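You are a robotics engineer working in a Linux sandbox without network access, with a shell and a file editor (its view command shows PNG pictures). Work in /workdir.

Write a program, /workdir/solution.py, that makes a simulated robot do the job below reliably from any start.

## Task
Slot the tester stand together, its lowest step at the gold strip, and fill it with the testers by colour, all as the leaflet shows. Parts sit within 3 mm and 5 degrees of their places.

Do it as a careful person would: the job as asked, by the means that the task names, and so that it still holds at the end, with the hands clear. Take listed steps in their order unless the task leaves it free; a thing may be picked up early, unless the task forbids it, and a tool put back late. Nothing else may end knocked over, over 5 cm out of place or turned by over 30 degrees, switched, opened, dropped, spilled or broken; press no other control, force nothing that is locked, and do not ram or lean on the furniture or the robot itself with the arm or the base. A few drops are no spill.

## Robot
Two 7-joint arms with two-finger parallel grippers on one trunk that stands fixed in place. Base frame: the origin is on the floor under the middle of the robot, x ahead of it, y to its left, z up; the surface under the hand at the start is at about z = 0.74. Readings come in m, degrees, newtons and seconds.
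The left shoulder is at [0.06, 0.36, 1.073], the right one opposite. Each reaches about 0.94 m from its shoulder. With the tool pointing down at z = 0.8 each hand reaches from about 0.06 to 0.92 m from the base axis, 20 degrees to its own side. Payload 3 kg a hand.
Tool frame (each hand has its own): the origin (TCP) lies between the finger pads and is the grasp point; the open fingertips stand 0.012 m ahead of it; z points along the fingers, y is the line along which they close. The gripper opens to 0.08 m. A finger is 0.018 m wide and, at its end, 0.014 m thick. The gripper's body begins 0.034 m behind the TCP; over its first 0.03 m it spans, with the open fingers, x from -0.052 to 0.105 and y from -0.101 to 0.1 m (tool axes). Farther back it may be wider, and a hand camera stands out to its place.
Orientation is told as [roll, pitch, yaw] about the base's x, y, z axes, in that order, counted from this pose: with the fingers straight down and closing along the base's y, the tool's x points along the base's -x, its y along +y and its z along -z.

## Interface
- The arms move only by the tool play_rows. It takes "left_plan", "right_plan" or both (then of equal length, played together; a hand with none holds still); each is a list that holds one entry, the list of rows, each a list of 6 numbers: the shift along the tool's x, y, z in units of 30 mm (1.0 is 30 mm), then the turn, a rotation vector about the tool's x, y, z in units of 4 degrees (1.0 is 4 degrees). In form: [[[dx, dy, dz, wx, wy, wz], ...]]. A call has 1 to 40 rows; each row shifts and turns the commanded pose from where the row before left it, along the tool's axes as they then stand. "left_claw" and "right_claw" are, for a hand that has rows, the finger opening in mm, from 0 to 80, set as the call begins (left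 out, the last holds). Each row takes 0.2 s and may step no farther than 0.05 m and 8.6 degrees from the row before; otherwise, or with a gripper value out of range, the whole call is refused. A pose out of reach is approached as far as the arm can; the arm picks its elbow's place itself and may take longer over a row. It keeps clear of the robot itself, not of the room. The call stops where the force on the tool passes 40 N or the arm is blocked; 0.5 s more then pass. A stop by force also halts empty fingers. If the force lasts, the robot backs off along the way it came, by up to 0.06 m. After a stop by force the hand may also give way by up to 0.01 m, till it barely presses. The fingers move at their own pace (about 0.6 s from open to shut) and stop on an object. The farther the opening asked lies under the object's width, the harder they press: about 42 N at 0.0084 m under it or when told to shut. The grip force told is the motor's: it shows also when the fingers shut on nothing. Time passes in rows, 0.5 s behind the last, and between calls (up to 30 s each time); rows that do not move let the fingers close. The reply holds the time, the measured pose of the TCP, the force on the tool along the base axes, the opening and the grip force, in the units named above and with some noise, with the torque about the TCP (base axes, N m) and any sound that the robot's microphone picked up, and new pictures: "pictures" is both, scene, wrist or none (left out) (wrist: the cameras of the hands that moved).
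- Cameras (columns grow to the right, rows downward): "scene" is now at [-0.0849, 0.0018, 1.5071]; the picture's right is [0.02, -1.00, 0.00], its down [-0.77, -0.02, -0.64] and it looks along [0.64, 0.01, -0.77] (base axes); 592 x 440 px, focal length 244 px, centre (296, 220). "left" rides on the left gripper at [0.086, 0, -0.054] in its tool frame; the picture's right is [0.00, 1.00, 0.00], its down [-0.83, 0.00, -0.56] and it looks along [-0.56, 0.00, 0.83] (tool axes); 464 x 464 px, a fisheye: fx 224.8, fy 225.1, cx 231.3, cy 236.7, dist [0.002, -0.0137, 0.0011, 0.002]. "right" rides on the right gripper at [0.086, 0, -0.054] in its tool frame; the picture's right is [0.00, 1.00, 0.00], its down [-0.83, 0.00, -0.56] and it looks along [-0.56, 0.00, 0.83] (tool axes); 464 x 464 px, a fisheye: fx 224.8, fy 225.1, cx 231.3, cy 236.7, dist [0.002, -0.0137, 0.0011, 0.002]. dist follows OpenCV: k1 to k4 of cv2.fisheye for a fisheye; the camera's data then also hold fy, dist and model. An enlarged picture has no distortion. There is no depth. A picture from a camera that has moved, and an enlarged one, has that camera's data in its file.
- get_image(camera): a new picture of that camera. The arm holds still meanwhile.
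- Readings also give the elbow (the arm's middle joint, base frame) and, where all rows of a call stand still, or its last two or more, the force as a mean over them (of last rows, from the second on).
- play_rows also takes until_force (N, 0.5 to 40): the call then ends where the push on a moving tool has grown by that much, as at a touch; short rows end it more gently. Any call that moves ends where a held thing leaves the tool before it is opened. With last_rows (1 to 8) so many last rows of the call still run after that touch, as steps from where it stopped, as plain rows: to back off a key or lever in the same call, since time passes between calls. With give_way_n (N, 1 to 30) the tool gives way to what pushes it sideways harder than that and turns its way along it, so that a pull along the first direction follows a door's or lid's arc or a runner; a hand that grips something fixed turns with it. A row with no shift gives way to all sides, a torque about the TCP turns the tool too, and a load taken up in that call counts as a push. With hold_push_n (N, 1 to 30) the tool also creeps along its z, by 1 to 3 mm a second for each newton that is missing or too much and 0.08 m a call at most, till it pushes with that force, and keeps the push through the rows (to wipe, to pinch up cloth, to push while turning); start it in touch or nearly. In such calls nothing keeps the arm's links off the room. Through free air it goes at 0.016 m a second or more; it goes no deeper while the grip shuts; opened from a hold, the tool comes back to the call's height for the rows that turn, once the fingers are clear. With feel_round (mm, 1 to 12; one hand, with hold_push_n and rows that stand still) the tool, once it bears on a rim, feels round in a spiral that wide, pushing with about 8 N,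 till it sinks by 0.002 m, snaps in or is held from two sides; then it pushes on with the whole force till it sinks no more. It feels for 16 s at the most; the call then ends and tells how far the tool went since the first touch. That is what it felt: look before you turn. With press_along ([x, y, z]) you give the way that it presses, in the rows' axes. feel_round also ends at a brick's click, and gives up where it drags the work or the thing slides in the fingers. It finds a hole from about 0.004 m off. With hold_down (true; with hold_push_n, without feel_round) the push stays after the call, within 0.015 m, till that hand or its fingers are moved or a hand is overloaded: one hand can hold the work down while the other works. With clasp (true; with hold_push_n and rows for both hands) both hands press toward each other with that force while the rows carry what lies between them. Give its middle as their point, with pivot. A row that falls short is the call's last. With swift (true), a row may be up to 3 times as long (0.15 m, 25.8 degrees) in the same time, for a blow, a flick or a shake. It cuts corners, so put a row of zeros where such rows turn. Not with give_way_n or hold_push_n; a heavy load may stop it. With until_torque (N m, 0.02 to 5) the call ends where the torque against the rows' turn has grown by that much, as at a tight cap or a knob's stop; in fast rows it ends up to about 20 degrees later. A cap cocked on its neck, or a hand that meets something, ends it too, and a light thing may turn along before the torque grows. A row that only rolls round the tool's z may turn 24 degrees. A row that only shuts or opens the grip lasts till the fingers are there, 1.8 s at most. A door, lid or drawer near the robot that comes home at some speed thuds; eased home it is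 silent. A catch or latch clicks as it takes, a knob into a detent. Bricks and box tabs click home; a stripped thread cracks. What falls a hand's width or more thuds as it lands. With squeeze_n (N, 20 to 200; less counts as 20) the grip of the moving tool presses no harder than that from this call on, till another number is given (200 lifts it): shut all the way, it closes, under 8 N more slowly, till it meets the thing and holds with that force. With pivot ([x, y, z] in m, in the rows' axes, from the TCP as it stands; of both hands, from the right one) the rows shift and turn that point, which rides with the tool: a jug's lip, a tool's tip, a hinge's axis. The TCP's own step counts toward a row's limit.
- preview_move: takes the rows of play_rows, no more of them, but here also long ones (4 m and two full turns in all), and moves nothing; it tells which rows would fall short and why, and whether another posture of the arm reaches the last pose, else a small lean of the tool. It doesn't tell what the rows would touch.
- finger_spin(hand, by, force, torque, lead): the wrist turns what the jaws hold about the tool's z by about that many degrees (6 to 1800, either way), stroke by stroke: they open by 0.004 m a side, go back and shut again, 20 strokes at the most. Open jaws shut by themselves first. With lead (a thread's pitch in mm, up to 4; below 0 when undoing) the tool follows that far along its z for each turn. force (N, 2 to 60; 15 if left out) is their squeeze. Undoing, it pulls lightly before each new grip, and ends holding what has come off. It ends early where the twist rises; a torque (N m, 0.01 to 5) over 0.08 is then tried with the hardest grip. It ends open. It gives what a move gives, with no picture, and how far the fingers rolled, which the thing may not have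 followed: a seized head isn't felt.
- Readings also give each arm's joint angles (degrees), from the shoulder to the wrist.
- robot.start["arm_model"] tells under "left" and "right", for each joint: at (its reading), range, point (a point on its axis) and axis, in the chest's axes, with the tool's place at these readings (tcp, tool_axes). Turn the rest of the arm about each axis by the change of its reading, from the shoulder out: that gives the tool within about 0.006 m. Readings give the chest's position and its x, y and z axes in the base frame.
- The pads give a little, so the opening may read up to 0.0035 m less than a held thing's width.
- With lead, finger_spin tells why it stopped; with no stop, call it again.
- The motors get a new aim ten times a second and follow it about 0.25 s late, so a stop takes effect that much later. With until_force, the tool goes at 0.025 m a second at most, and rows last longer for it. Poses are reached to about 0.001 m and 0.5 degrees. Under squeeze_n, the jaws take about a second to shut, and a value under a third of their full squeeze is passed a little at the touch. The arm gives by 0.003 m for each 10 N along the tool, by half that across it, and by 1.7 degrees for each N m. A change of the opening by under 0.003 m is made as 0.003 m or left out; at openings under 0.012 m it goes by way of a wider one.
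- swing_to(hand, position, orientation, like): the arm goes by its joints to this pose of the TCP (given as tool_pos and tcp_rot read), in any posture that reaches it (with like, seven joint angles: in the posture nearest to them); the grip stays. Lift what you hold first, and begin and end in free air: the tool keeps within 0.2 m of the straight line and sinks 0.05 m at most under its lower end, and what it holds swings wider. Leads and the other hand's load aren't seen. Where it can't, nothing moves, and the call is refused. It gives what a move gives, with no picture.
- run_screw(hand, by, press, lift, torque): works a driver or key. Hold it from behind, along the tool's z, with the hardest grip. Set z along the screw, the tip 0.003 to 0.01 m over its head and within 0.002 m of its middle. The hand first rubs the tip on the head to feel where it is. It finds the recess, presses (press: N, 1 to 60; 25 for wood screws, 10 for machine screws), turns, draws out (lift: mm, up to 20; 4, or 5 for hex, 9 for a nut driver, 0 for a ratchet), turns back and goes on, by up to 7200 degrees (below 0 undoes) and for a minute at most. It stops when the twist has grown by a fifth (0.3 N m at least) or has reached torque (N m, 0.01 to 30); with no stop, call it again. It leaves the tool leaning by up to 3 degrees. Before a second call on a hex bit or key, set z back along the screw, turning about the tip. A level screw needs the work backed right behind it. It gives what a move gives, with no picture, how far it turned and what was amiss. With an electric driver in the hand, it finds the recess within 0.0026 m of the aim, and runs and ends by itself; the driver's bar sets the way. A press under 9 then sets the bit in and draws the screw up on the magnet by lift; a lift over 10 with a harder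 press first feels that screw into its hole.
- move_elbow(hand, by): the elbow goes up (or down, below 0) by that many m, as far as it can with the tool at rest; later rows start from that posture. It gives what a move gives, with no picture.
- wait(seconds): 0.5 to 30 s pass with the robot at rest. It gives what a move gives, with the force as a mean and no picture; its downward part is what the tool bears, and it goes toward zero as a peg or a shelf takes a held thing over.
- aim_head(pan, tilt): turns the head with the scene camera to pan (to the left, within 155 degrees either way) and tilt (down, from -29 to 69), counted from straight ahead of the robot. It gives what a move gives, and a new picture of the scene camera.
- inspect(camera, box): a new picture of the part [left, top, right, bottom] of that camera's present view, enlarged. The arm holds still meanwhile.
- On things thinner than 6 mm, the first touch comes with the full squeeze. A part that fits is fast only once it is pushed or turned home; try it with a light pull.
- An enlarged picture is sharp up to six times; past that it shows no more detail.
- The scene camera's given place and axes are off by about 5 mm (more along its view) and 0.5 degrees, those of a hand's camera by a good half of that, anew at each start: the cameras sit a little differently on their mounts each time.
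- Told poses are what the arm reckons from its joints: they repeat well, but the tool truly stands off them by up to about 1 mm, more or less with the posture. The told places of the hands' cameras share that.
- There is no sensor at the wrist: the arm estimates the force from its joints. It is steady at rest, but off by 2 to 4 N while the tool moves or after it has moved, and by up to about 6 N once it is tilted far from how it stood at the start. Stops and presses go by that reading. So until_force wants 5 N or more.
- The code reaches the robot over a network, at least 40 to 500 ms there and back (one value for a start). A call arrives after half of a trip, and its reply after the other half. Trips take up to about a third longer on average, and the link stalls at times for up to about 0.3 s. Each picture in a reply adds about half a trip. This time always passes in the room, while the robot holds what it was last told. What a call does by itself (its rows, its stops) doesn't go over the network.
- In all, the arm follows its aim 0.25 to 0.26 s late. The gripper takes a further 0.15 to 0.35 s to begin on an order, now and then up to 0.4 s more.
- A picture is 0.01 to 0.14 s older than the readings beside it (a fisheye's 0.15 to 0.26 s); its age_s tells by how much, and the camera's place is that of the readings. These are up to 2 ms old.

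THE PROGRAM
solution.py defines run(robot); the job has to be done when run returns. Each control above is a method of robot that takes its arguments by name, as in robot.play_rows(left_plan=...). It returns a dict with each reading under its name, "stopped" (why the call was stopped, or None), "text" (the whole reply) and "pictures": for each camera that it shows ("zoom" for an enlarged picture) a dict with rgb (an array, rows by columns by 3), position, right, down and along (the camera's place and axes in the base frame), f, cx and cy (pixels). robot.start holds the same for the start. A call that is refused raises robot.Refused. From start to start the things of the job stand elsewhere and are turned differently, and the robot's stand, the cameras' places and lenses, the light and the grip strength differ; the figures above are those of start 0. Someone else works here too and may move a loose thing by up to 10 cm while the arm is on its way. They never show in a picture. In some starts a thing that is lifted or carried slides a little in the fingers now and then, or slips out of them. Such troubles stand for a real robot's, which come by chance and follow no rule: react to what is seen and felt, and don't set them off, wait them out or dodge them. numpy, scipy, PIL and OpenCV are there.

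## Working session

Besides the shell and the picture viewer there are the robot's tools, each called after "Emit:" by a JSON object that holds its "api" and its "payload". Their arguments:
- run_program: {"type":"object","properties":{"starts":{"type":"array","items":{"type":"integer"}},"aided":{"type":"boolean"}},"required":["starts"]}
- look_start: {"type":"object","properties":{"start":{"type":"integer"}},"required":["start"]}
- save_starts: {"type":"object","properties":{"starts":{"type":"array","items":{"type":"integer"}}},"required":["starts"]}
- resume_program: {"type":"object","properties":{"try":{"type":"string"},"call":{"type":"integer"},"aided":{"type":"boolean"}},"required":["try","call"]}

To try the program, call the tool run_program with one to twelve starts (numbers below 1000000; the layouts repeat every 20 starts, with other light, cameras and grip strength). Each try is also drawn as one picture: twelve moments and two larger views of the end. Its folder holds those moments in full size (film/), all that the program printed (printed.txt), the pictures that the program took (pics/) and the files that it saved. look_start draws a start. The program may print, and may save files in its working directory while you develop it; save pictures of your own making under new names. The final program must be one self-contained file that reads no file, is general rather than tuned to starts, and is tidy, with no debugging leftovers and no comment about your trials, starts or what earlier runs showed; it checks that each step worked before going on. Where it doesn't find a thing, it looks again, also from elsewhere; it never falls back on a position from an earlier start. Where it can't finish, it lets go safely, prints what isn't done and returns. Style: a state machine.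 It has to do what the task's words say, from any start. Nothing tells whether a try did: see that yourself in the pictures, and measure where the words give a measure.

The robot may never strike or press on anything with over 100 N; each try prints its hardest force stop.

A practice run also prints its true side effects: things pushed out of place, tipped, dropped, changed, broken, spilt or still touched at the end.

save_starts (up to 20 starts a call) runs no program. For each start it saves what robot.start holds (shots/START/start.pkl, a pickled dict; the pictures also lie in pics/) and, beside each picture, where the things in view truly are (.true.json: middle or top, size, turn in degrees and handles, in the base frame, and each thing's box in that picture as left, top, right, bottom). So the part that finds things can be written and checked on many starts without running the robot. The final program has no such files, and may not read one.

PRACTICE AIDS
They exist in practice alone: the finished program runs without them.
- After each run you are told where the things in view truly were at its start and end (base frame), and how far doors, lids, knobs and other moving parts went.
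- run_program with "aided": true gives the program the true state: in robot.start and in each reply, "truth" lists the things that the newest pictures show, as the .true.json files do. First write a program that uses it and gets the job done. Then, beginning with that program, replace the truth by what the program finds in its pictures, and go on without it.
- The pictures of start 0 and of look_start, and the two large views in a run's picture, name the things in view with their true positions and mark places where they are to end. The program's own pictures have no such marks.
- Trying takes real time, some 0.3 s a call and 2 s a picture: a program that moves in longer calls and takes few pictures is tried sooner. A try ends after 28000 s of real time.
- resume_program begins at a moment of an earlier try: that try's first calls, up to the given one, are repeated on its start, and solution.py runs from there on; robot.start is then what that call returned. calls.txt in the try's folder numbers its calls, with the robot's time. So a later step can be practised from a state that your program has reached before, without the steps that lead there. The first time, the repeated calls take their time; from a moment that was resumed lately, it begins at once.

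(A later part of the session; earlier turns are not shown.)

```bash
cd /workdir; cat src/60_planning.py
```

```text
# ---------------------------------------------------------------------------------------------------
# Planning: which arm, which grip, which way
# ---------------------------------------------------------------------------------------------------

LEAST_ROOM = 5.0    # degrees to a joint's end
LEAST_GAP = 3.0     # between the hand and what it must not touch; less for a thing that is hard to get at
RULED_OUT = -99.0
HOOK = tool_pose((1.7, 0, -4.7), 0, -35) @ shift(9, 0, -12)  # the open fingertips with their edges in a slot
SEAT_TURNS = {0: 0.0, 12: 0.15, -12: 0.15, 24: 0.4, -24: 0.4}  # a tester goes in with the camera toward the gold strip


def spread(points, poses):
    return points @ poses[:, :3, :3].transpose(0, 2, 1) + poses[:, None, :3, 3]


@dataclass
class Plan:
    """One thing's way: the arm takes it, turned by turn, with the grip, and sets it at the goal."""
    thing: Thing
    arm: Arm
    grip: Grip
    turn: float
    goal: np.ndarray = None  # on the plinth if seating, else in the base frame
    seating: bool = False

    @property
    def pick(self):
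        return self.thing.pose @ turn(z=self.turn) @ self.grip.tool


class Planner:
    def __init__(self, world, arms):
        self.world, self.arms = world, arms

    def room(self, arm, poses):
        """The joints' room at each pose and on the way down to it, and the postures there."""
        poses = np.array(poses)
        joints, room = arm.chain.solve(np.concatenate([poses, raised(poses, 120)]))
        return room.reshape(2, -1).min(0), joints[:len(poses)]

    def rate(self, arm, poses, opening, solids, failures=0):
        """How well the arm can work at each pose, from 0 to 2; far below 0 where it can't."""
        room, joints = self.room(arm, poses)
        merits, reached = np.full(len(room), RULED_OUT), room > LEAST_ROOM
        if reached.any():
            solids = solids + [other.chain.upper_arm for other in self.arms if other is not arm]
            skins = spread(hand_skin(opening), np.array(poses)[reached])
            gaps = np.minimum(clearance(skins, solids), clearance(arm.chain.limbs(joints[reached]), solids) - Chain.LIMB_RADIUS)
            across = np.maximum(-np.array(poses)[reached, 1, 3] * np.sign(arm.chain.shoulder[1]) - 80, 0)
            merit = np.minimum(room[reached], 30) / 30 + np.minimum(gaps, 15) / 15 - across / 250
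            clear = (gaps > max(0, LEAST_GAP - failures / 2)) & (skins[..., 2].min(1) > TABLE_Z)
            merits[reached] = np.where(clear, merit, RULED_OUT)
        return merits

    def seat_goals(self, thing):
        """The poses on the plinth in which a thing may be seated, with their costs."""
        if thing.is_round:
            return [(thing.seat @ turn(z=90 + yaw), cost) for yaw, cost in SEAT_TURNS.items()]
        return [(thing.seat @ turn(z=yaw), yaw / 600) for yaw in thing.turns]

    def plan(self, thing, arms, goals, seating=False, ignoring=()):
        """The best plan that brings a thing to one of the goals, or None."""
        solids = self.world.solids([thing, thing.parent, *ignoring, *self.world.held()])
        base = self.world.plinth.pose if seating else np.eye(4)
        best, best_merit = None, RULED_OUT / 2
        for arm in arms:
            for grip in [grip for grip in thing.grips if grip.lying == thing.is_lying]:
                picks = [thing.pose @ turn(z=yaw) @ grip.tool for yaw in thing.turns]
                takes = self.rate(arm, picks, grip.opening, solids, thing.failures)
                takes -= [angle_between(arm.aim, pick) / 500 for pick in picks]
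                takes -= [sum(0.3 * (1 + (tried is grip and abs(yaw - turned) < 40)) for by, tried, turned in thing.bad_tries if by is arm)
                          for yaw in thing.turns]
                puts = np.zeros(1)
                if goals and takes.max() > RULED_OUT / 2:
                    puts = self.rate(arm, [base @ goal @ grip.tool for goal, _ in goals], grip.release, solids)
                    puts -= [cost for _, cost in goals]
                merit = takes.max() + puts.max() - grip.cost - distance(arm.aim, picks[0]) / 3000
                if merit > best_merit:
                    goal = goals[puts.argmax()][0] if goals else None
                    best, best_merit = Plan(thing, arm, grip, thing.turns[takes.argmax()], goal, seating), merit
        return best

    def plan_seating(self, thing, arms, ignoring=()):
        if thing.is_lying and not thing.is_round:  # it has to change hands before it can be seated
            return self.plan(thing, arms, [], ignoring=ignoring)
        return self.plan(thing, arms, self.seat_goals(thing), True, ignoring)

    def plan_held(self, thing, goals, seating):
        """The best way to set a thing at one of the goals as it sits in the fingers, or None."""
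        arm, grip = thing.parent, thing.grip
        base = self.world.plinth.pose if seating else np.eye(4)
        poses = [base @ goal @ inverse(thing.local) for goal, _ in goals]
        merits = self.rate(arm, poses, grip.release, self.world.solids(self.world.held())) - [cost for _, cost in goals]
        return Plan(thing, arm, grip, 0, goals[merits.argmax()][0], seating) if merits.max() > RULED_OUT / 2 else None

    def is_clear(self, plan):
        solids = self.world.solids([plan.thing, plan.thing.parent])
        return self.rate(plan.arm, [plan.pick], plan.grip.opening, solids, plan.thing.failures)[0] > RULED_OUT

    def hand_space(self, plan):
        """Points on the hand where the plan takes its thing, and where it seats it."""
        poses = [plan.pick] + ([self.world.plinth.pose @ plan.goal @ plan.grip.tool] if plan.seating else [])
        return spread(hand_skin(plan.grip.opening), np.array(poses)).reshape(-1, 3)

    def seating_room(self, thing, arm, bases):
        """The joints' room for seating a thing with the arm, at each pose of the plinth."""
        goals, grips = [goal for goal, _ in self.seat_goals(thing)], thing.upright_grips
        if thing.is_round:
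            goals, grips = goals[:1], grips[:1]
        elif thing.local is not None and thing.parent not in self.arms:
            grips = [grip for grip in grips
                     if self.room(arm, [thing.pose @ turn(z=yaw) @ grip.tool for yaw in thing.turns])[0].max() > LEAST_ROOM]
        if not grips:
            return np.full(len(bases), RULED_OUT)
        poses = [base @ goal @ grip.tool for base in bases for goal in goals for grip in grips]
        return self.room(arm, poses)[0].reshape(len(bases), -1).max(1)

    def can_seat(self, thing, arm):
        """Whether the arm can work at the thing's seat, once no loose tester is in the way."""
        world, grips = self.world, thing.upright_grips
        poses = [world.plinth.pose @ goal @ grip.tool for goal, _ in self.seat_goals(thing) for grip in grips]
        return self.rate(arm, poses, grips[0].release, world.solids([thing, *world.loose_testers(), *world.held()])).max() > RULED_OUT

    def spare_goals(self, thing, keep_clear=()):
        """Free places on the table from where the thing can be taken again later, with their costs."""
        world, foot = self.world, thing.shape.skin[:, 2].min()
        spots = grid(np.arange(320, 720, 25), np.arange(-600, 601, 25), (0,) if thing.is_round else (0, 90))
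        spots = [shift(x, y, TABLE_Z) @ turn(z=yaw) for x, y, yaw in spots]
        width = 2 if thing.is_round and thing.is_lying else 1
        skins = spread(thing.shape.skin[::6] * (width, width, 0) + (0, 0, 15), np.array(spots))
        gaps = clearance(skins, world.solids([thing]))
        if len(keep_clear):
            gaps = np.minimum(gaps, cKDTree(keep_clear[:, :2]).query(skins[..., :2])[0].min(1))
        takers = [thing.parent] if thing is world.sign else [arm for arm in self.arms if self.can_seat(thing, arm)] or self.arms
        costs = [min(distance(spot, frame(arm.chain.shoulder)) for arm in takers) for spot in spots]
        costs = np.maximum(np.array(costs) - 700, 0) / 50 - np.minimum(gaps, 70) / 40
        costs += [np.interp(distance(spot, thing.pose), (0, 60, 800), (2, 0, 1)) for spot in spots]
        best = [i for i in np.argsort(costs) if gaps[i] > 22 and world.on_table(skins[i, ::4], 20 if thing.is_round else 70)][:40]
        yaws = (0, 90, 180, 270) if thing.is_round else (0, 180)
        rests = [(shift(z=-foot) @ turn(z=yaw), 0) for yaw in yaws]
        if thing is world.brace:  # held by its edges, it can only be laid flat
            rests += [(shift(z=3) @ turn(z=yaw) @ turn(x=roll) @ shift(z=-20), 3) for yaw in yaws for roll in (90, -90)]
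        if thing.fallen:  # one that can't be stood up yet is laid with its top toward the robot
            rests += [(turn(z=yaw) @ thing.fallen.rest, 3) for yaw in (150, 180, 210)]
        if thing.parent in self.arms:  # as a last resort, it is set down as it hangs in the fingers
            hang = frame(axes=thing.pose[:3, :3])
            rests += [(raised(hang, -apply(hang, thing.shape.skin)[:, 2].min()), 12)]
        return [(spots[i] @ rest, costs[i] + cost) for i in best for rest, cost in rests]

    def plinth_way(self, goal, hook=None):
        """Points that the plinth covers on its way to a pose, with the hand that draws it by the hook."""
        start, points = self.world.plinth.pose, slab(-135, 135, -112, 112, -14, 15)
        poses = [shift(*(share * (goal - start)[:3, 3])) @ start for share in np.linspace(0, 1, 8)]
        if hook is not None:
            points = np.r_[points, apply(hook, hand_skin(80))]
        return spread(points, np.array(poses)).reshape(-1, 3)

    def workplace(self):
        """The nearest pose to which the plinth can be drawn so that all the seats are in reach; None if it is there."""
        world = self.world
        fixed = world.solids([world.plinth, *world.children(world.plinth), *world.testers])
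        offsets = sorted(grid(np.arange(-300, 101, 20), np.arange(-160, 161, 20)), key=np.linalg.norm)
        bases = [shift(*offset) @ world.plinth.pose for offset in offsets]
        least = min(12.0, clearance(self.plinth_way(bases[0]), fixed) - 2)
        bases = bases[:1] + [base for base in bases[1:] if world.on_table(apply(base, border(135, 112, 0)[::5]), 5)
                             and clearance(self.plinth_way(base), fixed) > least]
        best, best_room = None, RULED_OUT
        for batch in [bases[:1]] + [bases[k:k + 25] for k in range(1, len(bases), 25)]:
            rooms = np.min([np.max([self.seating_room(thing, arm, batch) for arm in self.arms], 0)
                            for thing in world.waiting()], 0)
            for base, room in zip(batch, rooms):
                if room > best_room + 1:
                    best, best_room = base, room
                if room > (LEAST_ROOM + 4 if base is bases[0] else LEAST_ROOM + 12):
                    return None if base is bases[0] else base
        return None if best is bases[0] else best

    def plan_drag(self, goal, arms):
        """The arm and the tool's pose on the plinth for drawing it to a pose by one of its slots, or two Nones."""
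        plinth = self.world.plinth
        y = 5 + np.copysign(23, (inverse(plinth.pose) @ goal)[1, 3])  # a finger lies against the slot's leading end
        hooks = np.array([shift(x, y) @ turn(z=yaw) @ HOOK for x in (-CHEEK_X, CHEEK_X) for yaw in (0, 180)])
        for ignoring in ((), self.world.loose_testers()):
            solids = self.world.solids([plinth, *ignoring])
            merits = np.array([sum(self.rate(arm, base @ hooks, 80, solids) for base in (plinth.pose, goal)) for arm in arms])
            arm, hook = np.unravel_index(merits.argmax(), merits.shape)
            if merits.max() > RULED_OUT / 2:
                return arms[arm], hooks[hook]
        return None, None

    def viewpoint(self, arm, point, yaw, height):
        """A pose within reach from which the hand's camera, turned by yaw from the arm's bearing, sees the point."""
        way = np.array(point[:2]) - arm.chain.shoulder[:2]
        yaw = np.degrees(np.arctan2(way[1], way[0])) + yaw * (1 if arm.side == "right" else -1)
        spots = [point[:2] - unit(way) * back for back in range(0, 400, 20)]
        poses = [tool_pose((*spot, TABLE_Z + height), yaw, -10) @ shift(x=-25) for spot in spots]
        return poses[int(np.argmax(np.minimum(self.rate(arm, poses, 80, self.world.solids()), 1.4)))]

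    def route(self, arm, goal):
        """The lowest clear way over to the goal: the pose to rise to, and for each swing its poses and last posture."""
        held = self.world.children(arm)
        skin = np.concatenate([hand_skin(round(arm.gap))[::3]] + [apply(thing.local, thing.shape.skin) for thing in held])
        solids = self.world.solids(held)
        for other in self.arms:
            if other is not arm:
                solids += other.solids
        shares = np.linspace(0, 1, 25)
        best, best_gap = None, -np.inf
        for stations in self.ways(arm, goal):
            joints = np.concatenate([a + shares[:, None] * (b - a) for (_, a), (_, b) in zip(stations, stations[1:])])
            tools = arm.chain.forward(joints)[0]
            skins = spread(skin, tools)
            gaps = np.minimum(clearance(skins, solids), skins[..., 2].min(1) - TABLE_Z)
            gaps = np.minimum(gaps, clearance(arm.chain.limbs(joints), solids) - Chain.LIMB_RADIUS + 10)
            gap = (gaps - np.interp(np.linspace(0, 1, len(gaps)), (0, 0.2, 0.8, 1), (18, 35, 35, 18))).min()
            if gap > best_gap:
                best, best_gap = (stations, joints, tools), gap
            if gap > 0:
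                break
        stations, joints, tools = best
        swings = []
        for first, (end, last) in zip(range(0, len(tools), 25), stations[1:]):
            leg = tools[first:first + 25, :3, 3]
            strays = np.linalg.norm(leg - leg[0] - shares[:, None] * (leg[-1] - leg[0]), axis=1).max() > 150
            if strays or leg[:, 2].min() < min(leg[0, 2], leg[-1, 2]) - 35:
                swings.append((tools[first + 3:first + 13:3], joints[first + 12]))
                first += 12
            swings.append(([*tools[first + 3:first - first % 25 + 24:3], end], last))
        return stations[0][0], swings

    def ways(self, arm, goal):
        """Ever higher ways to the goal, straight or by way of the arm's own side, as lists of (pose, posture)."""
        heights = np.arange(min(arm.aim[2, 3], goal[2, 3]) // 25 * 25, 1250, 25)
        columns = []
        for pose, guess in ((arm.aim, arm.joints), (goal, None)):
            poses = [raised(pose, max(0, height - pose[2, 3])) for height in heights]
            joints, room = arm.chain.solve(poses, guess)
            highest = np.maximum.accumulate(np.where(room > 2, np.arange(len(poses)), 0))
            columns.append([(poses[k], joints[k]) for k in highest])
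        for height, start, end in zip(heights, *columns):
            yield [start, end]
            if height > 1050:
                hub = frame((420, 0.5 * arm.chain.shoulder[1], height), end[0][:3, :3])
                joints, room = arm.chain.solve([hub], end[1])
                if room[0] > 2:
                    yield [start, (hub, joints[0]), end]
```

```bash
cd /workdir; cat src/70_job.py
```

```text
# ---------------------------------------------------------------------------------------------------
# The job
# ---------------------------------------------------------------------------------------------------

MOST_STEPS = 120    # for the whole job
DRAG_PUSH = 16      # N on the plinth while it is drawn over the table
SEARCH_SPOTS = ((400, -480), (400, 480), (640, -520), (640, 520), (400, -170), (400, 170), (720, -170), (720, 170))
SEARCH_HEIGHT = 270
HOME_WITHIN = 4.0   # how far over its seat a thing may be let go
# For a thing that has caught: its shift in each next try, along it and across it.
RETRY_SHIFTS = ((0, 0), (0, 0), (0, 1), (0, -1), (1.2, 0), (-1.2, 0), (0, 2), (0, -2), (2.2, 0), (-2.2, 0))


class Job:
    """A state machine: each state is a method that returns the next one."""

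    def __init__(self, robot):
        self.link = Link(robot)
        self.left, self.right = self.arms = [Arm(self.link, side) for side in ("left", "right")]
        self.world = World()
        self.planner = Planner(self.world, self.arms)
        self.head_eye = View(robot.start["pictures"]["scene"]).eye
        self.scene_correction = np.eye(4)
        self.plan = None
        self.workplace = None  # where the plinth is to be drawn
        self.surveyed = False
        self.doubted = []      # the testers that were looked at again after the stand was filled
        self.steps = 0

    def run(self):
        state = self.survey
        while state:
            try:
                state = state()
            except (Stopped, self.link.robot.Refused):
                state = self.recover

    # -- States -------------------------------------------------------------------------------------

    def survey(self):
        """Find the things from the head, and set all three cameras right against the plinth."""
        world = self.world
        whole, *scene = self.scene_views()
        world.table = table_outline(whole)
        for thing in (world.plinth, world.rack, world.leaflet):
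            world.find(thing, scene)
        if world.plinth.local is None and not self.look_for([world.plinth]):
            return self.finish
        for arm in self.arms:
            self.calibrate(arm)
        self.scene_correction, _ = fit_camera([scene], world.plinth.pose, (5, 5, 7, 0.5, 0.5, 0.5), 0.3, world.solids([world.plinth]))
        for thing in world.things[1:]:
            world.find(thing, scene, upright=True)
        self.look_for(world.missing(), from_head=False)
        self.workplace = self.planner.workplace()
        self.surveyed = True
        return self.choose

    def choose(self):
        """Plan the next step."""
        world, planner = self.world, self.planner
        world.note_losses()
        self.plan, waiting = None, world.waiting()
        self.steps += 1
        if self.steps > MOST_STEPS or any(thing.failures >= MOST_FAILURES for thing in waiting):
            return self.finish
        if not waiting:
            return self.review
        thing, sign, free = waiting[0], world.sign, self.free_arms()
        for held in world.held():
            if held is thing or held is not sign:
                return self.choose_for_held(held, held is thing and self.workplace is None)
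        if world.sought():
            return self.search
        if self.workplace is not None:
            way = planner.plinth_way(self.workplace, planner.plan_drag(self.workplace, free)[1])
            return self.clear(way, 12, world.loose_testers(), free) or self.draw_plinth
        if thing in (world.brace, sign) and sign.parent not in self.arms:  # in the rack, it bars the way to the brace
            self.plan = planner.plan(sign, free, [])
            return self.take if self.plan else self.failed(thing)
        self.plan = planner.plan_seating(thing, free)
        if self.plan:
            return self.take
        others = [tester for tester in world.loose_testers() if tester is not thing]
        self.plan = planner.plan_seating(thing, self.arms, others)
        if self.plan and self.plan.arm not in free:
            return self.hand_over
        if self.plan:
            return self.clear(planner.hand_space(self.plan), 30, others, free) or self.failed(thing)
        thing.failures += 1
        if not thing.is_round or max(planner.seating_room(thing, arm, [world.plinth.pose])[0] for arm in free) < LEAST_ROOM:
            self.workplace = planner.workplace()
            return self.choose
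        reach = planner.plan(thing, free, [], ignoring=others)
        return self.set_aside(thing, free) or reach and self.clear(planner.hand_space(reach), 30, others, free) or self.choose

    def choose_for_held(self, thing, seating):
        """Plan where a thing that is in the fingers goes."""
        planner = self.planner
        self.plan = planner.plan_held(thing, planner.seat_goals(thing), True) if seating else None
        if self.plan:
            return self.put
        thing.failures += seating
        if thing is self.world.sign or thing is self.world.brace and thing.grip.lying:
            in_other_hand = self.world.children(self.other(thing.parent))
            if not in_other_hand:
                return self.hand_over
            thing = in_other_hand[0]
        self.plan = planner.plan_held(thing, planner.spare_goals(thing), False)
        return self.lay_down if self.plan else self.finish

    def clear(self, space, gap, testers, arms):
        """Plan to set aside a tester that is within gap of the points in space, the nearest first; None if none can be."""
        gaps = {tester: clearance(space, moved(tester.shape.solids, tester.pose)) for tester in testers}
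        for tester in sorted(testers, key=gaps.get):
            if gaps[tester] < gap and self.set_aside(tester, arms, space):
                return self.take
        return None

    def set_aside(self, thing, arms, keep_clear=()):
        """Plan to put a tester elsewhere on the table: out of the way, or where an arm can take it; None if it can't be."""
        self.plan = self.planner.plan(thing, arms, self.planner.spare_goals(thing, keep_clear))
        return self.take if self.plan else None

    def failed(self, thing):
        thing.failures += 1
        if self.plan and self.plan.thing is thing:
            thing.bad_tries += ((self.plan.arm, self.plan.grip, self.plan.turn),)
        return self.choose

    def search(self):
        """Look for a thing that is not where it was."""
        thing = self.world.sought()
        for arm in self.arms:
            arm.glide(raised(arm.aim, max(0, TABLE_Z + SEARCH_HEIGHT - arm.aim[2, 3])))
        if not (self.look_for_dropped(thing) or self.look_for([thing])):
            thing.failures += MOST_FAILURES // 3
        return self.choose

    def relocate(self):
        """The plinth or the rack doesn't show where it was: look for both from the head."""
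        world, views = self.world, self.scene_views()[1:]
        for base in (world.plinth, world.rack):
            world.find_loaded(base, views, world.measure(base, views))
        return self.failed(self.plan.thing)

    def draw_plinth(self):
        """Draw the plinth over the table by one of its slots, to where all its seats are in reach."""
        world, plinth = self.world, self.world.plinth
        arm, hook = self.planner.plan_drag(self.workplace, self.free_arms())
        plinth.failures += 1
        if not arm or plinth.failures > MOST_FAILURES:
            self.workplace = None
            return self.choose
        hover = raised(plinth.pose @ hook, 110)
        self.park(self.other(arm))
        self.travel(arm, hover)
        view = arm.look(hover, opening=80)
        if world.track_around(self.workplace[:3, 3], view, plinth) and distance(raised(plinth.pose @ hook, 110), hover) < 10:
            arm.glide(raised(plinth.pose @ hook, 12), step=25, rest=1)
            arm.glide(raised(plinth.pose @ hook, -3), until_force=8)
            arm.drag((self.workplace - plinth.pose)[:2, 3], DRAG_PUSH)
            plinth.set(shift(*(arm.pose - plinth.pose @ hook)[:2, 3]) @ plinth.pose)
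            world.track(plinth, arm.look(raised(arm.aim, 100)))
        self.workplace = self.planner.workplace()
        return self.choose

    def take(self):
        """Look at the thing from close above, grip it and lift it."""
        world, plan = self.world, self.plan
        arm, thing = plan.arm, plan.thing
        self.park(self.other(arm))
        hover = self.hover_over(plan)
        self.travel(arm, hover)
        view = arm.look(hover, opening=plan.grip.opening)
        if not world.track_around(hover[:3, 3], view, thing.parent or thing):
            if thing.parent is world.rack:
                return self.relocate
            thing.forget()
            return self.failed(thing)
        if distance(self.hover_over(plan), hover) > 15 or not self.planner.is_clear(plan) or not self.grasp(plan):
            return self.failed(thing)
        arm.glide(raised(arm.aim, 25), step=10)
        return self.choose if plan.goal is None else self.put if plan.seating else self.lay_down

    def hand_over(self):
        """Pass the held board to the other hand."""
        board = self.world.held()[0]
        giver, taker, opening = board.parent, self.other(board.parent), board.grip.opening + 10
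        yaw = 30 if board.grip.lying else 90
        meeting = shift(470, 0, 960) @ turn(z=yaw if giver is self.right else -yaw) @ inverse(board.local)
        self.park(taker)
        self.travel(giver, meeting)
        if not self.world.measure_hold(board, self.with_side_view(giver.look(meeting), giver, board)):
            return self.failed(board)
        plan = Plan(board, taker, board.grips[0], 180)
        hover = self.hover_over(plan)
        self.travel(taker, hover @ shift(z=-60))
        view = taker.look(hover, opening=plan.grip.opening)
        hand = moved(fingers(giver.gap) + PALM, giver.pose)
        board.set(fit_pose(board.shape, [view], board.pose, (2, 2, 1.5, 0.3, 0.5, 0.5), hand).pose, giver)
        leaver = taker
        if self.grasp(plan):
            giver.set_fingers(opening)
            leaver = giver
        leaver.glide(leaver.aim @ shift(z=-100))
        self.park(leaver)
        return self.choose if leaver is giver else self.failed(board)

    def put(self):
        """Carry the thing over its seat, line it up by the camera, slide it down and let go."""
        world, plan = self.world, self.plan
        arm, thing = plan.arm, plan.thing
        self.park(self.other(arm))
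        goal = expected = world.plinth.pose @ plan.goal
        self.travel(arm, raised(goal, thing.depth + 40) @ inverse(thing.local))
        for stage in range(2):
            low = raised(goal, thing.depth + 14) @ inverse(thing.local)
            if stage:
                arm.glide(raised(low, arm.aim[2, 3] - low[2, 3]), raised(low, 20), step=30)
                arm.glide(low, until_force=9)
            view = arm.look()
            if not world.track(world.plinth, view):
                return self.relocate
            if thing is world.brace and world.note_perched(world.cheeks, view):
                return self.failed(thing)
            if not world.measure_hold(thing, self.with_side_view(view, arm, thing)):
                return self.failed(thing)
            goal = world.measure_seat(thing, plan.goal, view)
            if distance(goal, expected) > 12:
                return self.failed(thing)
        height = self.slide_in(plan, goal)
        if height > HOME_WITHIN:
            thing.catches += 1
            if height < thing.depth:  # set straight again, it comes out without lifting what it is caught in
                arm.glide(raised(goal, height) @ inverse(thing.local), until_force=9)
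            arm.glide(raised(arm.aim, thing.depth + 20), step=10)
            return self.failed(thing)
        arm.set_fingers(plan.grip.release)
        thing.parent, thing.local = world.plinth, plan.goal
        return self.check

    def check(self):
        """Back away and see whether the thing stands in its seat."""
        world, plan = self.world, self.plan
        arm, thing = plan.arm, plan.thing
        for _ in range(2):
            view = arm.look(raised(arm.aim, 55), step=20)
            world.track(world.plinth, view)
            fit = world.measure_seated(thing, self.with_side_view(view, arm, thing), thing.pose)
            if fit.quality > 0.45 and thing.is_seated_at(fit.pose):
                return self.choose
        if fit.quality > 0.45:
            thing.set(fit.pose)
        else:
            thing.forget()
        return self.failed(thing)

    def review(self):
        """Look the filled stand over with all three cameras, and go closer to a tester that doesn't show in its seat."""
        world = self.world
        seated = [thing for thing in world.testers if thing.parent is world.plinth]
        for arm in self.arms:
            self.park(arm)
        views = [self.stand_view(arm, seated) for arm in (None, *self.arms)]
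        for thing in seated:
            fit = world.measure_seated(thing, views, thing.pose)
            if thing not in self.doubted and not (fit.quality > 0.5 and thing.is_seated_at(fit.pose)):
                self.doubted.append(thing)
                self.plan = plan = self.planner.plan_seating(thing, self.arms, seated)
                if plan:
                    self.travel(plan.arm, raised(world.plinth.pose @ plan.goal @ plan.grip.tool, 45))
                    return self.check
        return self.finish

    def lay_down(self):
        """Set the held thing down on the table."""
        plan = self.plan
        arm, thing = plan.arm, plan.thing
        self.park(self.other(arm))
        self.travel(arm, raised(plan.goal, thing.depth + 40) @ inverse(thing.local))
        self.world.measure_hold(thing, [arm.look()])
        if arm.is_empty:
            return self.failed(thing)
        arm.glide(*[raised(plan.goal, thing.depth + height) @ inverse(thing.local) for height in (40, 6)], step=30)
        arm.glide(raised(plan.goal, -4) @ inverse(thing.local), until_force=9)
        arm.set_fingers(plan.grip.width + 3 if thing is self.world.sign else plan.grip.release)  # it tips over if it can lean
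        thing.set(plan.goal)
        arm.glide(raised(arm.aim, 55), step=20)
        return self.choose

    def recover(self):
        """After a stop or a refusal: see what the hands still hold, and start the step anew."""
        self.steps += 5
        self.link.call("wait", seconds=1)  # till the fingers have come to rest
        for arm in self.arms:
            arm.aim = arm.pose
        if self.steps > MOST_STEPS + 20:
            return self.report
        if not self.surveyed:
            return self.survey if self.steps < MOST_STEPS else self.finish
        return self.failed(self.plan.thing) if self.plan else self.choose

    def finish(self):
        """Set down what the hands still hold, and take them away."""
        self.world.note_losses()
        for thing in self.world.held():
            self.plan = self.planner.plan_held(thing, self.planner.spare_goals(thing), False)
            if self.plan:
                return self.lay_down
        for arm in self.arms:
            self.park(arm)
        return self.report

    def report(self):
        undone = [thing.name for thing in self.world.unseated()]
        print("Not done: " + ", ".join(undone) if undone else "The stand is built and filled.")

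    # -- Moves --------------------------------------------------------------------------------------

    def other(self, arm):
        return self.right if arm is self.left else self.left

    def free_arms(self):
        return [arm for arm in self.arms if not self.world.children(arm)]

    def arm_near(self, spot):
        return min(self.free_arms(), key=lambda arm: np.linalg.norm(arm.chain.shoulder[:2] - spot))

    def travel(self, arm, goal):
        """Rise, and swing over to a pose at or above the goal."""
        if distance(arm.aim, goal) > 3 or angle_between(arm.aim, goal) > 2:
            for _ in range(3):  # the arm picks its own posture as it rises, and the swings depend on that
                start, swings = self.planner.route(arm, goal)
                if distance(start, arm.aim) < 2:
                    break
                arm.glide(start)
            for poses, joints in swings:
                arm.swing(poses, joints)

    def park(self, arm):
        """Take a hand to its own side, from where its camera overlooks the table."""
        side = 1 if arm is self.left else -1
        yaw = 42 if self.world.children(arm) else 72  # a held board hides what lies straight ahead
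        pose = tool_pose((360, side * 600, 1130), -side * yaw, 28)
        if distance(arm.aim, pose) > 10:
            self.travel(arm, pose)

    def hover_over(self, plan):
        """The pose over the grip at which the fingertips are well above the thing and any tester."""
        top = max(apply(plan.thing.pose, plan.thing.shape.skin)[:, 2].max() - 40 * (plan.thing.shape is CHEEK), TABLE_Z + 90)
        return raised(plan.pick, top + 30 - plan.pick[2, 3])

    def grasp(self, plan):
        """Go down from the hover and shut the fingers; tells whether they hold the thing."""
        arm, grip, hover = plan.arm, plan.grip, self.hover_over(plan)
        up = np.array([0, 0, 1]) if plan.thing.is_lying else plan.thing.pose[:3, 2]
        arm.glide(hover, shift(*up * min(36, distance(hover, plan.pick))) @ plan.pick, step=25)
        arm.glide(plan.pick, until_force=10)
        if distance(arm.pose, plan.pick) < 4:
            arm.set_fingers(0)
            if abs(arm.gap + 0.8 - grip.width) < 2.5:
                plan.thing.hold(arm, grip, plan.thing.pose @ turn(z=plan.turn))
                return True
            arm.set_fingers(grip.opening)
        arm.glide(hover)
        return False

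    def slide_in(self, plan, goal):
        """Lower the held thing to its goal; tells how far short of that it stays."""
        arm, thing = plan.arm, plan.thing
        aside = shift(*RETRY_SHIFTS[thing.catches % len(RETRY_SHIFTS)])
        way = [*(thing.entry or [shift(z=thing.depth + 6)]), shift(z=-2.5)]
        way = [goal @ aside @ pose @ inverse(thing.local) for pose in way]
        arm.glide(way[0], rest=1)
        arm.glide(*way[1:], until_force=14 if thing in self.world.shelves else 9)
        height = self.height_left(arm, thing, goal)
        if HOME_WITHIN < height < thing.depth + 3 and thing.is_round:
            arm.feel_for_pocket()
        elif HOME_WITHIN < height < thing.bite:
            arm.glide(raised(goal, -4) @ inverse(thing.local), until_force=22)
        else:
            return height
        return self.height_left(arm, thing, goal)

    def height_left(self, arm, thing, goal):
        """How far a held thing stands over its goal; a flat part is measured anew, since it may turn in the fingers."""
        if arm.is_empty or not (thing.is_round or self.world.measure_hold(thing, self.with_side_view(arm.look(), arm, thing))):
            return np.inf
        return thing.height_over(thing.pose, goal)

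    # -- Looks --------------------------------------------------------------------------------------

    def head_view(self):
        return View(self.link.call("aim_head", pan=0, tilt=50)["pictures"]["scene"], self.scene_correction)

    def scene_views(self):
        """The head's whole view, and the table's left and right half enlarged, with the arms out of the way."""
        for arm in self.arms:
            self.park(arm)
        whole = self.head_view()
        halves = [np.array([(200, y, TABLE_Z) for y in ys] + [(950, y, 900) for y in ys]) for ys in ((-20, 580), (-580, 20))]
        return [whole] + [self.link.close_up("scene", whole, half) for half in halves]

    def stand_view(self, arm, things, hand=()):
        """The stand and the things, enlarged from afar by an arm's camera or (None) by the head's."""
        whole = arm.look() if arm else self.head_view()
        points = np.concatenate([apply(thing.pose, 1.1 * thing.shape.skin) for thing in (*things, self.world.plinth)])
        return self.world.align(self.link.close_up(arm.side if arm else "scene", whole, points, [*hand, *whole.hand]))

    def with_side_view(self, view, arm, thing):
        """An upright board is edge-on to the hand that works it: add a view from the head or the other hand."""
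        if thing not in self.world.racked:
            return [view]
        other, pose = self.other(arm), thing.pose
        eyes = {None: self.head_eye, other: other.pose[:3, 3]}
        looker = max(eyes, key=lambda looker: abs(unit(eyes[looker] - pose[:3, 3]) @ pose[:3, 1]))
        return [view, self.stand_view(looker, [thing], arm.solids)]

    def look_at(self, arm, point, yaw, height):
        self.park(self.other(arm))
        self.travel(arm, self.planner.viewpoint(arm, point, yaw, height))
        return arm.look()

    def look_for(self, things, from_head=True):
        """Look from the head and then from place after place, till the things are found; tells whether they are."""
        for spot in [None] * from_head + list(SEARCH_SPOTS):
            if all(thing.local is not None for thing in things):
                break
            views = self.scene_views()[1:] if spot is None else [self.look_at(self.arm_near(spot), spot, 0, SEARCH_HEIGHT)]
            for thing in self.world.missing():
                self.world.find(thing, views, upright=thing.lost_at is None and not thing.failures)
        return all(thing.local is not None for thing in things)

    def look_for_dropped(self, thing):
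        """Look from two sides and from the head at where a thing may have landed; tells whether it is found."""
        for pose in self.world.landings(thing):
            arm = self.arm_near(pose[:2, 3])
            views = [self.look_at(arm, pose[:2, 3] + (0, side * 110), -side * 60, SEARCH_HEIGHT) for side in (1, -1)]
            self.park(arm)
            if self.world.find_dropped(thing, [*views, self.stand_view(None, [self.world.rack])], pose):
                return True
        return False

    def calibrate(self, arm):
        """Set a hand's camera right by looking at the plinth from three sides."""
        plinth = self.world.plinth
        for height in (200, 230, 180):
            shots = [[self.look_at(arm, plinth.pose[:3, 3], yaw, height)] for yaw in (-40, 40, 120)]
            correction, fit = fit_camera(shots, plinth.pose, (4, 4, 4, 0.4, 0.4, 0.4), 8, self.world.solids([plinth]))
            if fit.quality > 0.85:
                arm.camera_correction = correction
                plinth.set(fit.pose)
                return
            self.world.find(plinth, shots[-1])


def run(robot):
    Job(robot).run()
```

```bash
cd /workdir; cat src/30_kinematics.py src/40_arms.py
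```

```text
# ---------------------------------------------------------------------------------------------------
# The hand and the arm as geometry
# ---------------------------------------------------------------------------------------------------

DOWN = turn(y=180)  # the tool with its fingers straight down, closing along y, its camera toward -x
PALM = [box(-18, 18, -101, 101, -105, -34), box(-52, -18, -17, 17, -81, -45)]
CAMERA_AND_WRIST = [box(75, 110, -13, 13, -81, -47), box(18, 85, -13, 13, -102, -72), cylinder(90, -150, -108)]


def fingers(opening):
    return [box(-9, 9, side * opening / 2, side * (opening / 2 + thickness), *span)
            for side in (-1, 1) for thickness, span in ((14.5, (-12, 12)), (21, (-22, -12)), (26, (-34, -22)))]


@cache
def hand_skin(opening):
    return np.concatenate([solid.skin(7) for solid in fingers(opening)] + [solid.skin(12) for solid in PALM + CAMERA_AND_WRIST])


def tool_pose(position, yaw=0.0, lean=0.0):
    """The tool pointing down, turned by yaw, with the hand leaning toward its camera's side."""
    return shift(*position) @ turn(z=yaw) @ turn(y=-lean) @ DOWN


class Chain:
    """An arm's joints; works on many postures at once."""
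    LIMB_RADIUS = 68

    def __init__(self, model, chest):
        self.rest = np.array(model["at"], float)
        self.axes = unit(model["axis"]) @ chest[:3, :3].T
        self.points = apply(chest, np.array(model["point"]) * 1000)
        self.low, self.high = np.array(model["range"], float).T
        axes = Rotation.from_matrix(np.array(model["tool_axes"]).T).as_matrix()
        self.tool = chest @ frame(np.array(model["tcp"]) * 1000, axes)
        self.shoulder = self.points[0]
        self.upper_arm = cylinder(165, -90, 340).moved(frame(self.shoulder))  # the room that the robot keeps free round it

    def forward(self, joints):
        """The tool's poses, and each joint's axis and point."""
        pose = np.tile(np.eye(4), (len(joints), 1, 1))
        axes, points = [], []
        for axis, point, angle in zip(self.axes, self.points, np.radians(joints - self.rest).T):
            axes.append(pose[:, :3, :3] @ axis)
            points.append(pose[:, :3, :3] @ point + pose[:, :3, 3])
            step = np.tile(np.eye(4), (len(joints), 1, 1))
            step[:, :3, :3] = Rotation.from_rotvec(angle[:, None] * axis).as_matrix()
            step[:, :3, 3] = point - step[:, :3, :3] @ point
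            pose = pose @ step
        return pose @ self.tool, np.stack(axes, 1), np.stack(points, 1)

    def limbs(self, joints):
        """The middles of balls that fill the forearm and the wrist."""
        _, _, points = self.forward(joints)
        return points[:, 3, None] + (points[:, 4] - points[:, 3])[:, None] * np.linspace(0, 1, 7)[:, None]

    def first_guess(self, poses):
        """Elbow-up postures that face the poses, with the last joint turned to suit them."""
        offset = poses[:, :3, 3] - 200 * poses[:, :3, 2] - self.shoulder
        joints = np.tile([0.0, 25, 0, 95, 0, 60, 0], (len(poses), 1))
        joints[:, 0] = np.degrees(np.arctan2(offset[:, 1], offset[:, 0])) * np.sign(self.axes[0, 2])
        tools, axes, _ = self.forward(joints)
        across = np.cross(tools[:, :3, 1], poses[:, :3, 1])
        roll = np.degrees(np.arctan2((across * axes[:, 6]).sum(1), (tools[:, :3, 1] * poses[:, :3, 1]).sum(1)))
        middle = (self.low[6] + self.high[6]) / 2
        joints[:, 6] = (roll - middle + 180) % 360 - 180 + middle
        return joints

    def solve(self, poses, guess=None):
        """Postures for the poses, upright or near the guess, and the room left to the joints' ends (below 0 if out of reach)."""
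        poses = np.asarray(poses)
        joints = self.first_guess(poses) if guess is None else np.array(np.broadcast_to(guess, (len(poses), 7)))
        low = np.maximum(self.low, [-180, -180, -180, 30, -180, -180, -360])
        upright = np.array([0, 0, 0.25, 0, 0.05, 0, 0]) * (guess is None)
        for step in range(30):
            tools, axes, points = self.forward(joints)
            twist = Rotation.from_matrix(poses[:, :3, :3] @ tools[:, :3, :3].transpose(0, 2, 1)).as_rotvec()
            error = np.c_[(poses[:, :3, 3] - tools[:, :3, 3]) / 300, twist]
            jacobian = np.concatenate([np.cross(axes, tools[:, None, :3, 3] - points) / 300, axes], 2)
            solver = jacobian @ np.linalg.inv(jacobian.transpose(0, 2, 1) @ jacobian + 0.002 * np.eye(6))
            crowding = np.maximum(low + 25 - joints, 0) - np.maximum(joints + 25 - self.high, 0)
            wish = np.radians(0.8 * crowding - upright * joints)[..., None] * (step < 24)
            change = wish + solver @ (error[..., None] - jacobian.transpose(0, 2, 1) @ wish)
            joints += np.clip(np.degrees(change[..., 0]), -20, 20)
        room = np.minimum(joints - low, self.high - joints).min(1)
        return joints, np.where(np.abs(error).max(1) < 0.003, room, -99.0)

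# ---------------------------------------------------------------------------------------------------
# Driving the robot
# ---------------------------------------------------------------------------------------------------

class Stopped(Exception):
    """A move that should have been free met something, or lost what it carried."""


class Link:
    """The robot's controls, and its latest readings."""

    def __init__(self, robot):
        self.robot, self.reply = robot, robot.start

    def call(self, control, **arguments):
        self.reply = getattr(self.robot, control)(**arguments)
        return self.reply

    def close_up(self, camera, whole, points, hand=()):
        """The part of a camera's whole view that shows the points, enlarged."""
        pixels = np.clip(whole.pixels(points), 0, whole.size)
        reply = self.robot.inspect(camera=camera, box=[int(value) for value in (*pixels.min(0), *pixels.max(0))])
        return View(reply["pictures"]["zoom"], inverse(whole.told) @ whole.pose, hand)


class Arm:
    """One arm: its readings, its moves, its camera and what it holds."""

    def __init__(self, link, side):
        start = link.robot.start
        chest = frame(np.array(start["chest position"]) * 1000, np.array(start["chest axes"]).T)
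        self.link, self.side = link, side
        self.chain = Chain(start["arm_model"][side], chest)
        self.aim = self.pose
        self.camera_correction = np.eye(4)

    def reading(self, name):
        return np.array(self.link.reply[f"{self.side}_{name}"], float)

    @property
    def pose(self):
        axes = Rotation.from_euler("xyz", self.reading("tcp_rot"), degrees=True).as_matrix()
        return frame(self.reading("tool_pos") * 1000, axes) @ DOWN

    @property
    def joints(self):
        return self.reading("joint angles")

    @property
    def gap(self):
        return float(self.reading("finger_gap")) * 1000

    @property
    def is_empty(self):
        """Whether the fingers have shut on nothing."""
        return self.gap < 2

    @property
    def solids(self):
        """The hand and the forearm."""
        limbs = [Solid(frame(middle), np.full(3, 50.0)) for middle in self.chain.limbs(self.joints[None])[0]]
        return moved(fingers(self.gap) + PALM + CAMERA_AND_WRIST, self.pose) + limbs

    def play(self, rows, opening=None, **options):
        """Play rows of changes in mm and degrees; tells whether they ran to their end."""
        if opening is not None:
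            options[f"{self.side}_claw"] = float(opening)
        rows = (np.array(rows) / (30, 30, 30, 4, 4, 4)).tolist()
        return not self.link.call("play_rows", **{f"{self.side}_plan": [rows]}, **options)["stopped"]

    def glide(self, *poses, step=45, rest=0, **options):
        """Go through the poses in straight lines; with until_force, tells whether the tool met nothing."""
        rows, here = [], self.aim
        for pose in poses:
            change = change_of(inverse(here) @ pose)
            count = int(max(np.linalg.norm(change[:3]) / step, np.linalg.norm(change[3:]) / 8)) + 1
            stations = [nudge(change * k / count) for k in range(count + 1)]
            rows += [change_of(inverse(a) @ b) for a, b in zip(stations, stations[1:])]
            here = pose
        rows += [np.zeros(6)] * rest
        through = all(self.play(rows[k:k + 40], **options) for k in range(0, len(rows), 40))
        self.note_arrival(here)
        if not through and "until_force" not in options:
            raise Stopped(self.link.reply["stopped"])
        return through

    def set_fingers(self, opening):
        self.play([np.zeros(6)], opening)

    def feel_for_pocket(self):
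        """Push down lightly and feel round till the held thing sinks in."""
        self.play([np.zeros(6)] * 3, hold_push_n=10, feel_round=3, press_along=(-self.aim[2, :3]).tolist())
        self.aim = self.pose

    def drag(self, way, push):
        """Press the fingertips on what they touch, and draw it along the way (x, y) in short steps."""
        goal = self.pose[:2, 3] + way
        for _ in range(int(np.linalg.norm(way) / 8) + 12):
            force, left = self.reading("contact_force")[2], goal - self.pose[:2, 3]
            if np.linalg.norm(left) < 3:
                break
            along = unit(left) * min(np.linalg.norm(left), 8) * (force > 0.7 * push)
            step = np.r_[along, np.clip((force - push) / 3.5, -5, 2)]
            self.aim = shift(*step) @ self.aim
            if not self.play([np.r_[step @ self.aim[:3, :3] / 3, 0, 0, 0]] * 3):
                raise Stopped(self.link.reply["stopped"])
        self.glide(raised(self.pose, 3), raised(self.pose, 20), step=6)

    def swing(self, poses, joints):
        """Go by the joints to the last of the poses, in free air; through them in rows if the robot finds no way."""
        end = poses[-1]
        angles = Rotation.from_matrix((end @ inverse(DOWN))[:3, :3]).as_euler("xyz", degrees=True)
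        try:
            self.link.call("swing_to", hand=self.side, position=(end[:3, 3] / 1000).tolist(),
                           orientation=angles.tolist(), like=np.array(joints).tolist())
            self.note_arrival(end)
        except self.link.robot.Refused:
            self.glide(*poses)
        if self.link.reply["stopped"] or distance(self.pose, end) > 10:
            raise Stopped(self.link.reply["stopped"])

    def note_arrival(self, pose):
        """Rows go on from the pose last commanded, unless the tool was kept from it."""
        miss = change_of(inverse(pose) @ self.pose)
        self.aim = pose if np.linalg.norm(miss[:3]) < 1.5 and np.linalg.norm(miss[3:]) < 0.8 else self.pose

    def look(self, *poses, **options):
        """Go through the poses, come to rest and take a picture."""
        self.glide(*poses, rest=2, pictures="wrist", **options)
        return View(self.link.reply["pictures"][self.side], self.camera_correction,
                    moved(fingers(self.gap) + PALM, self.pose))
```

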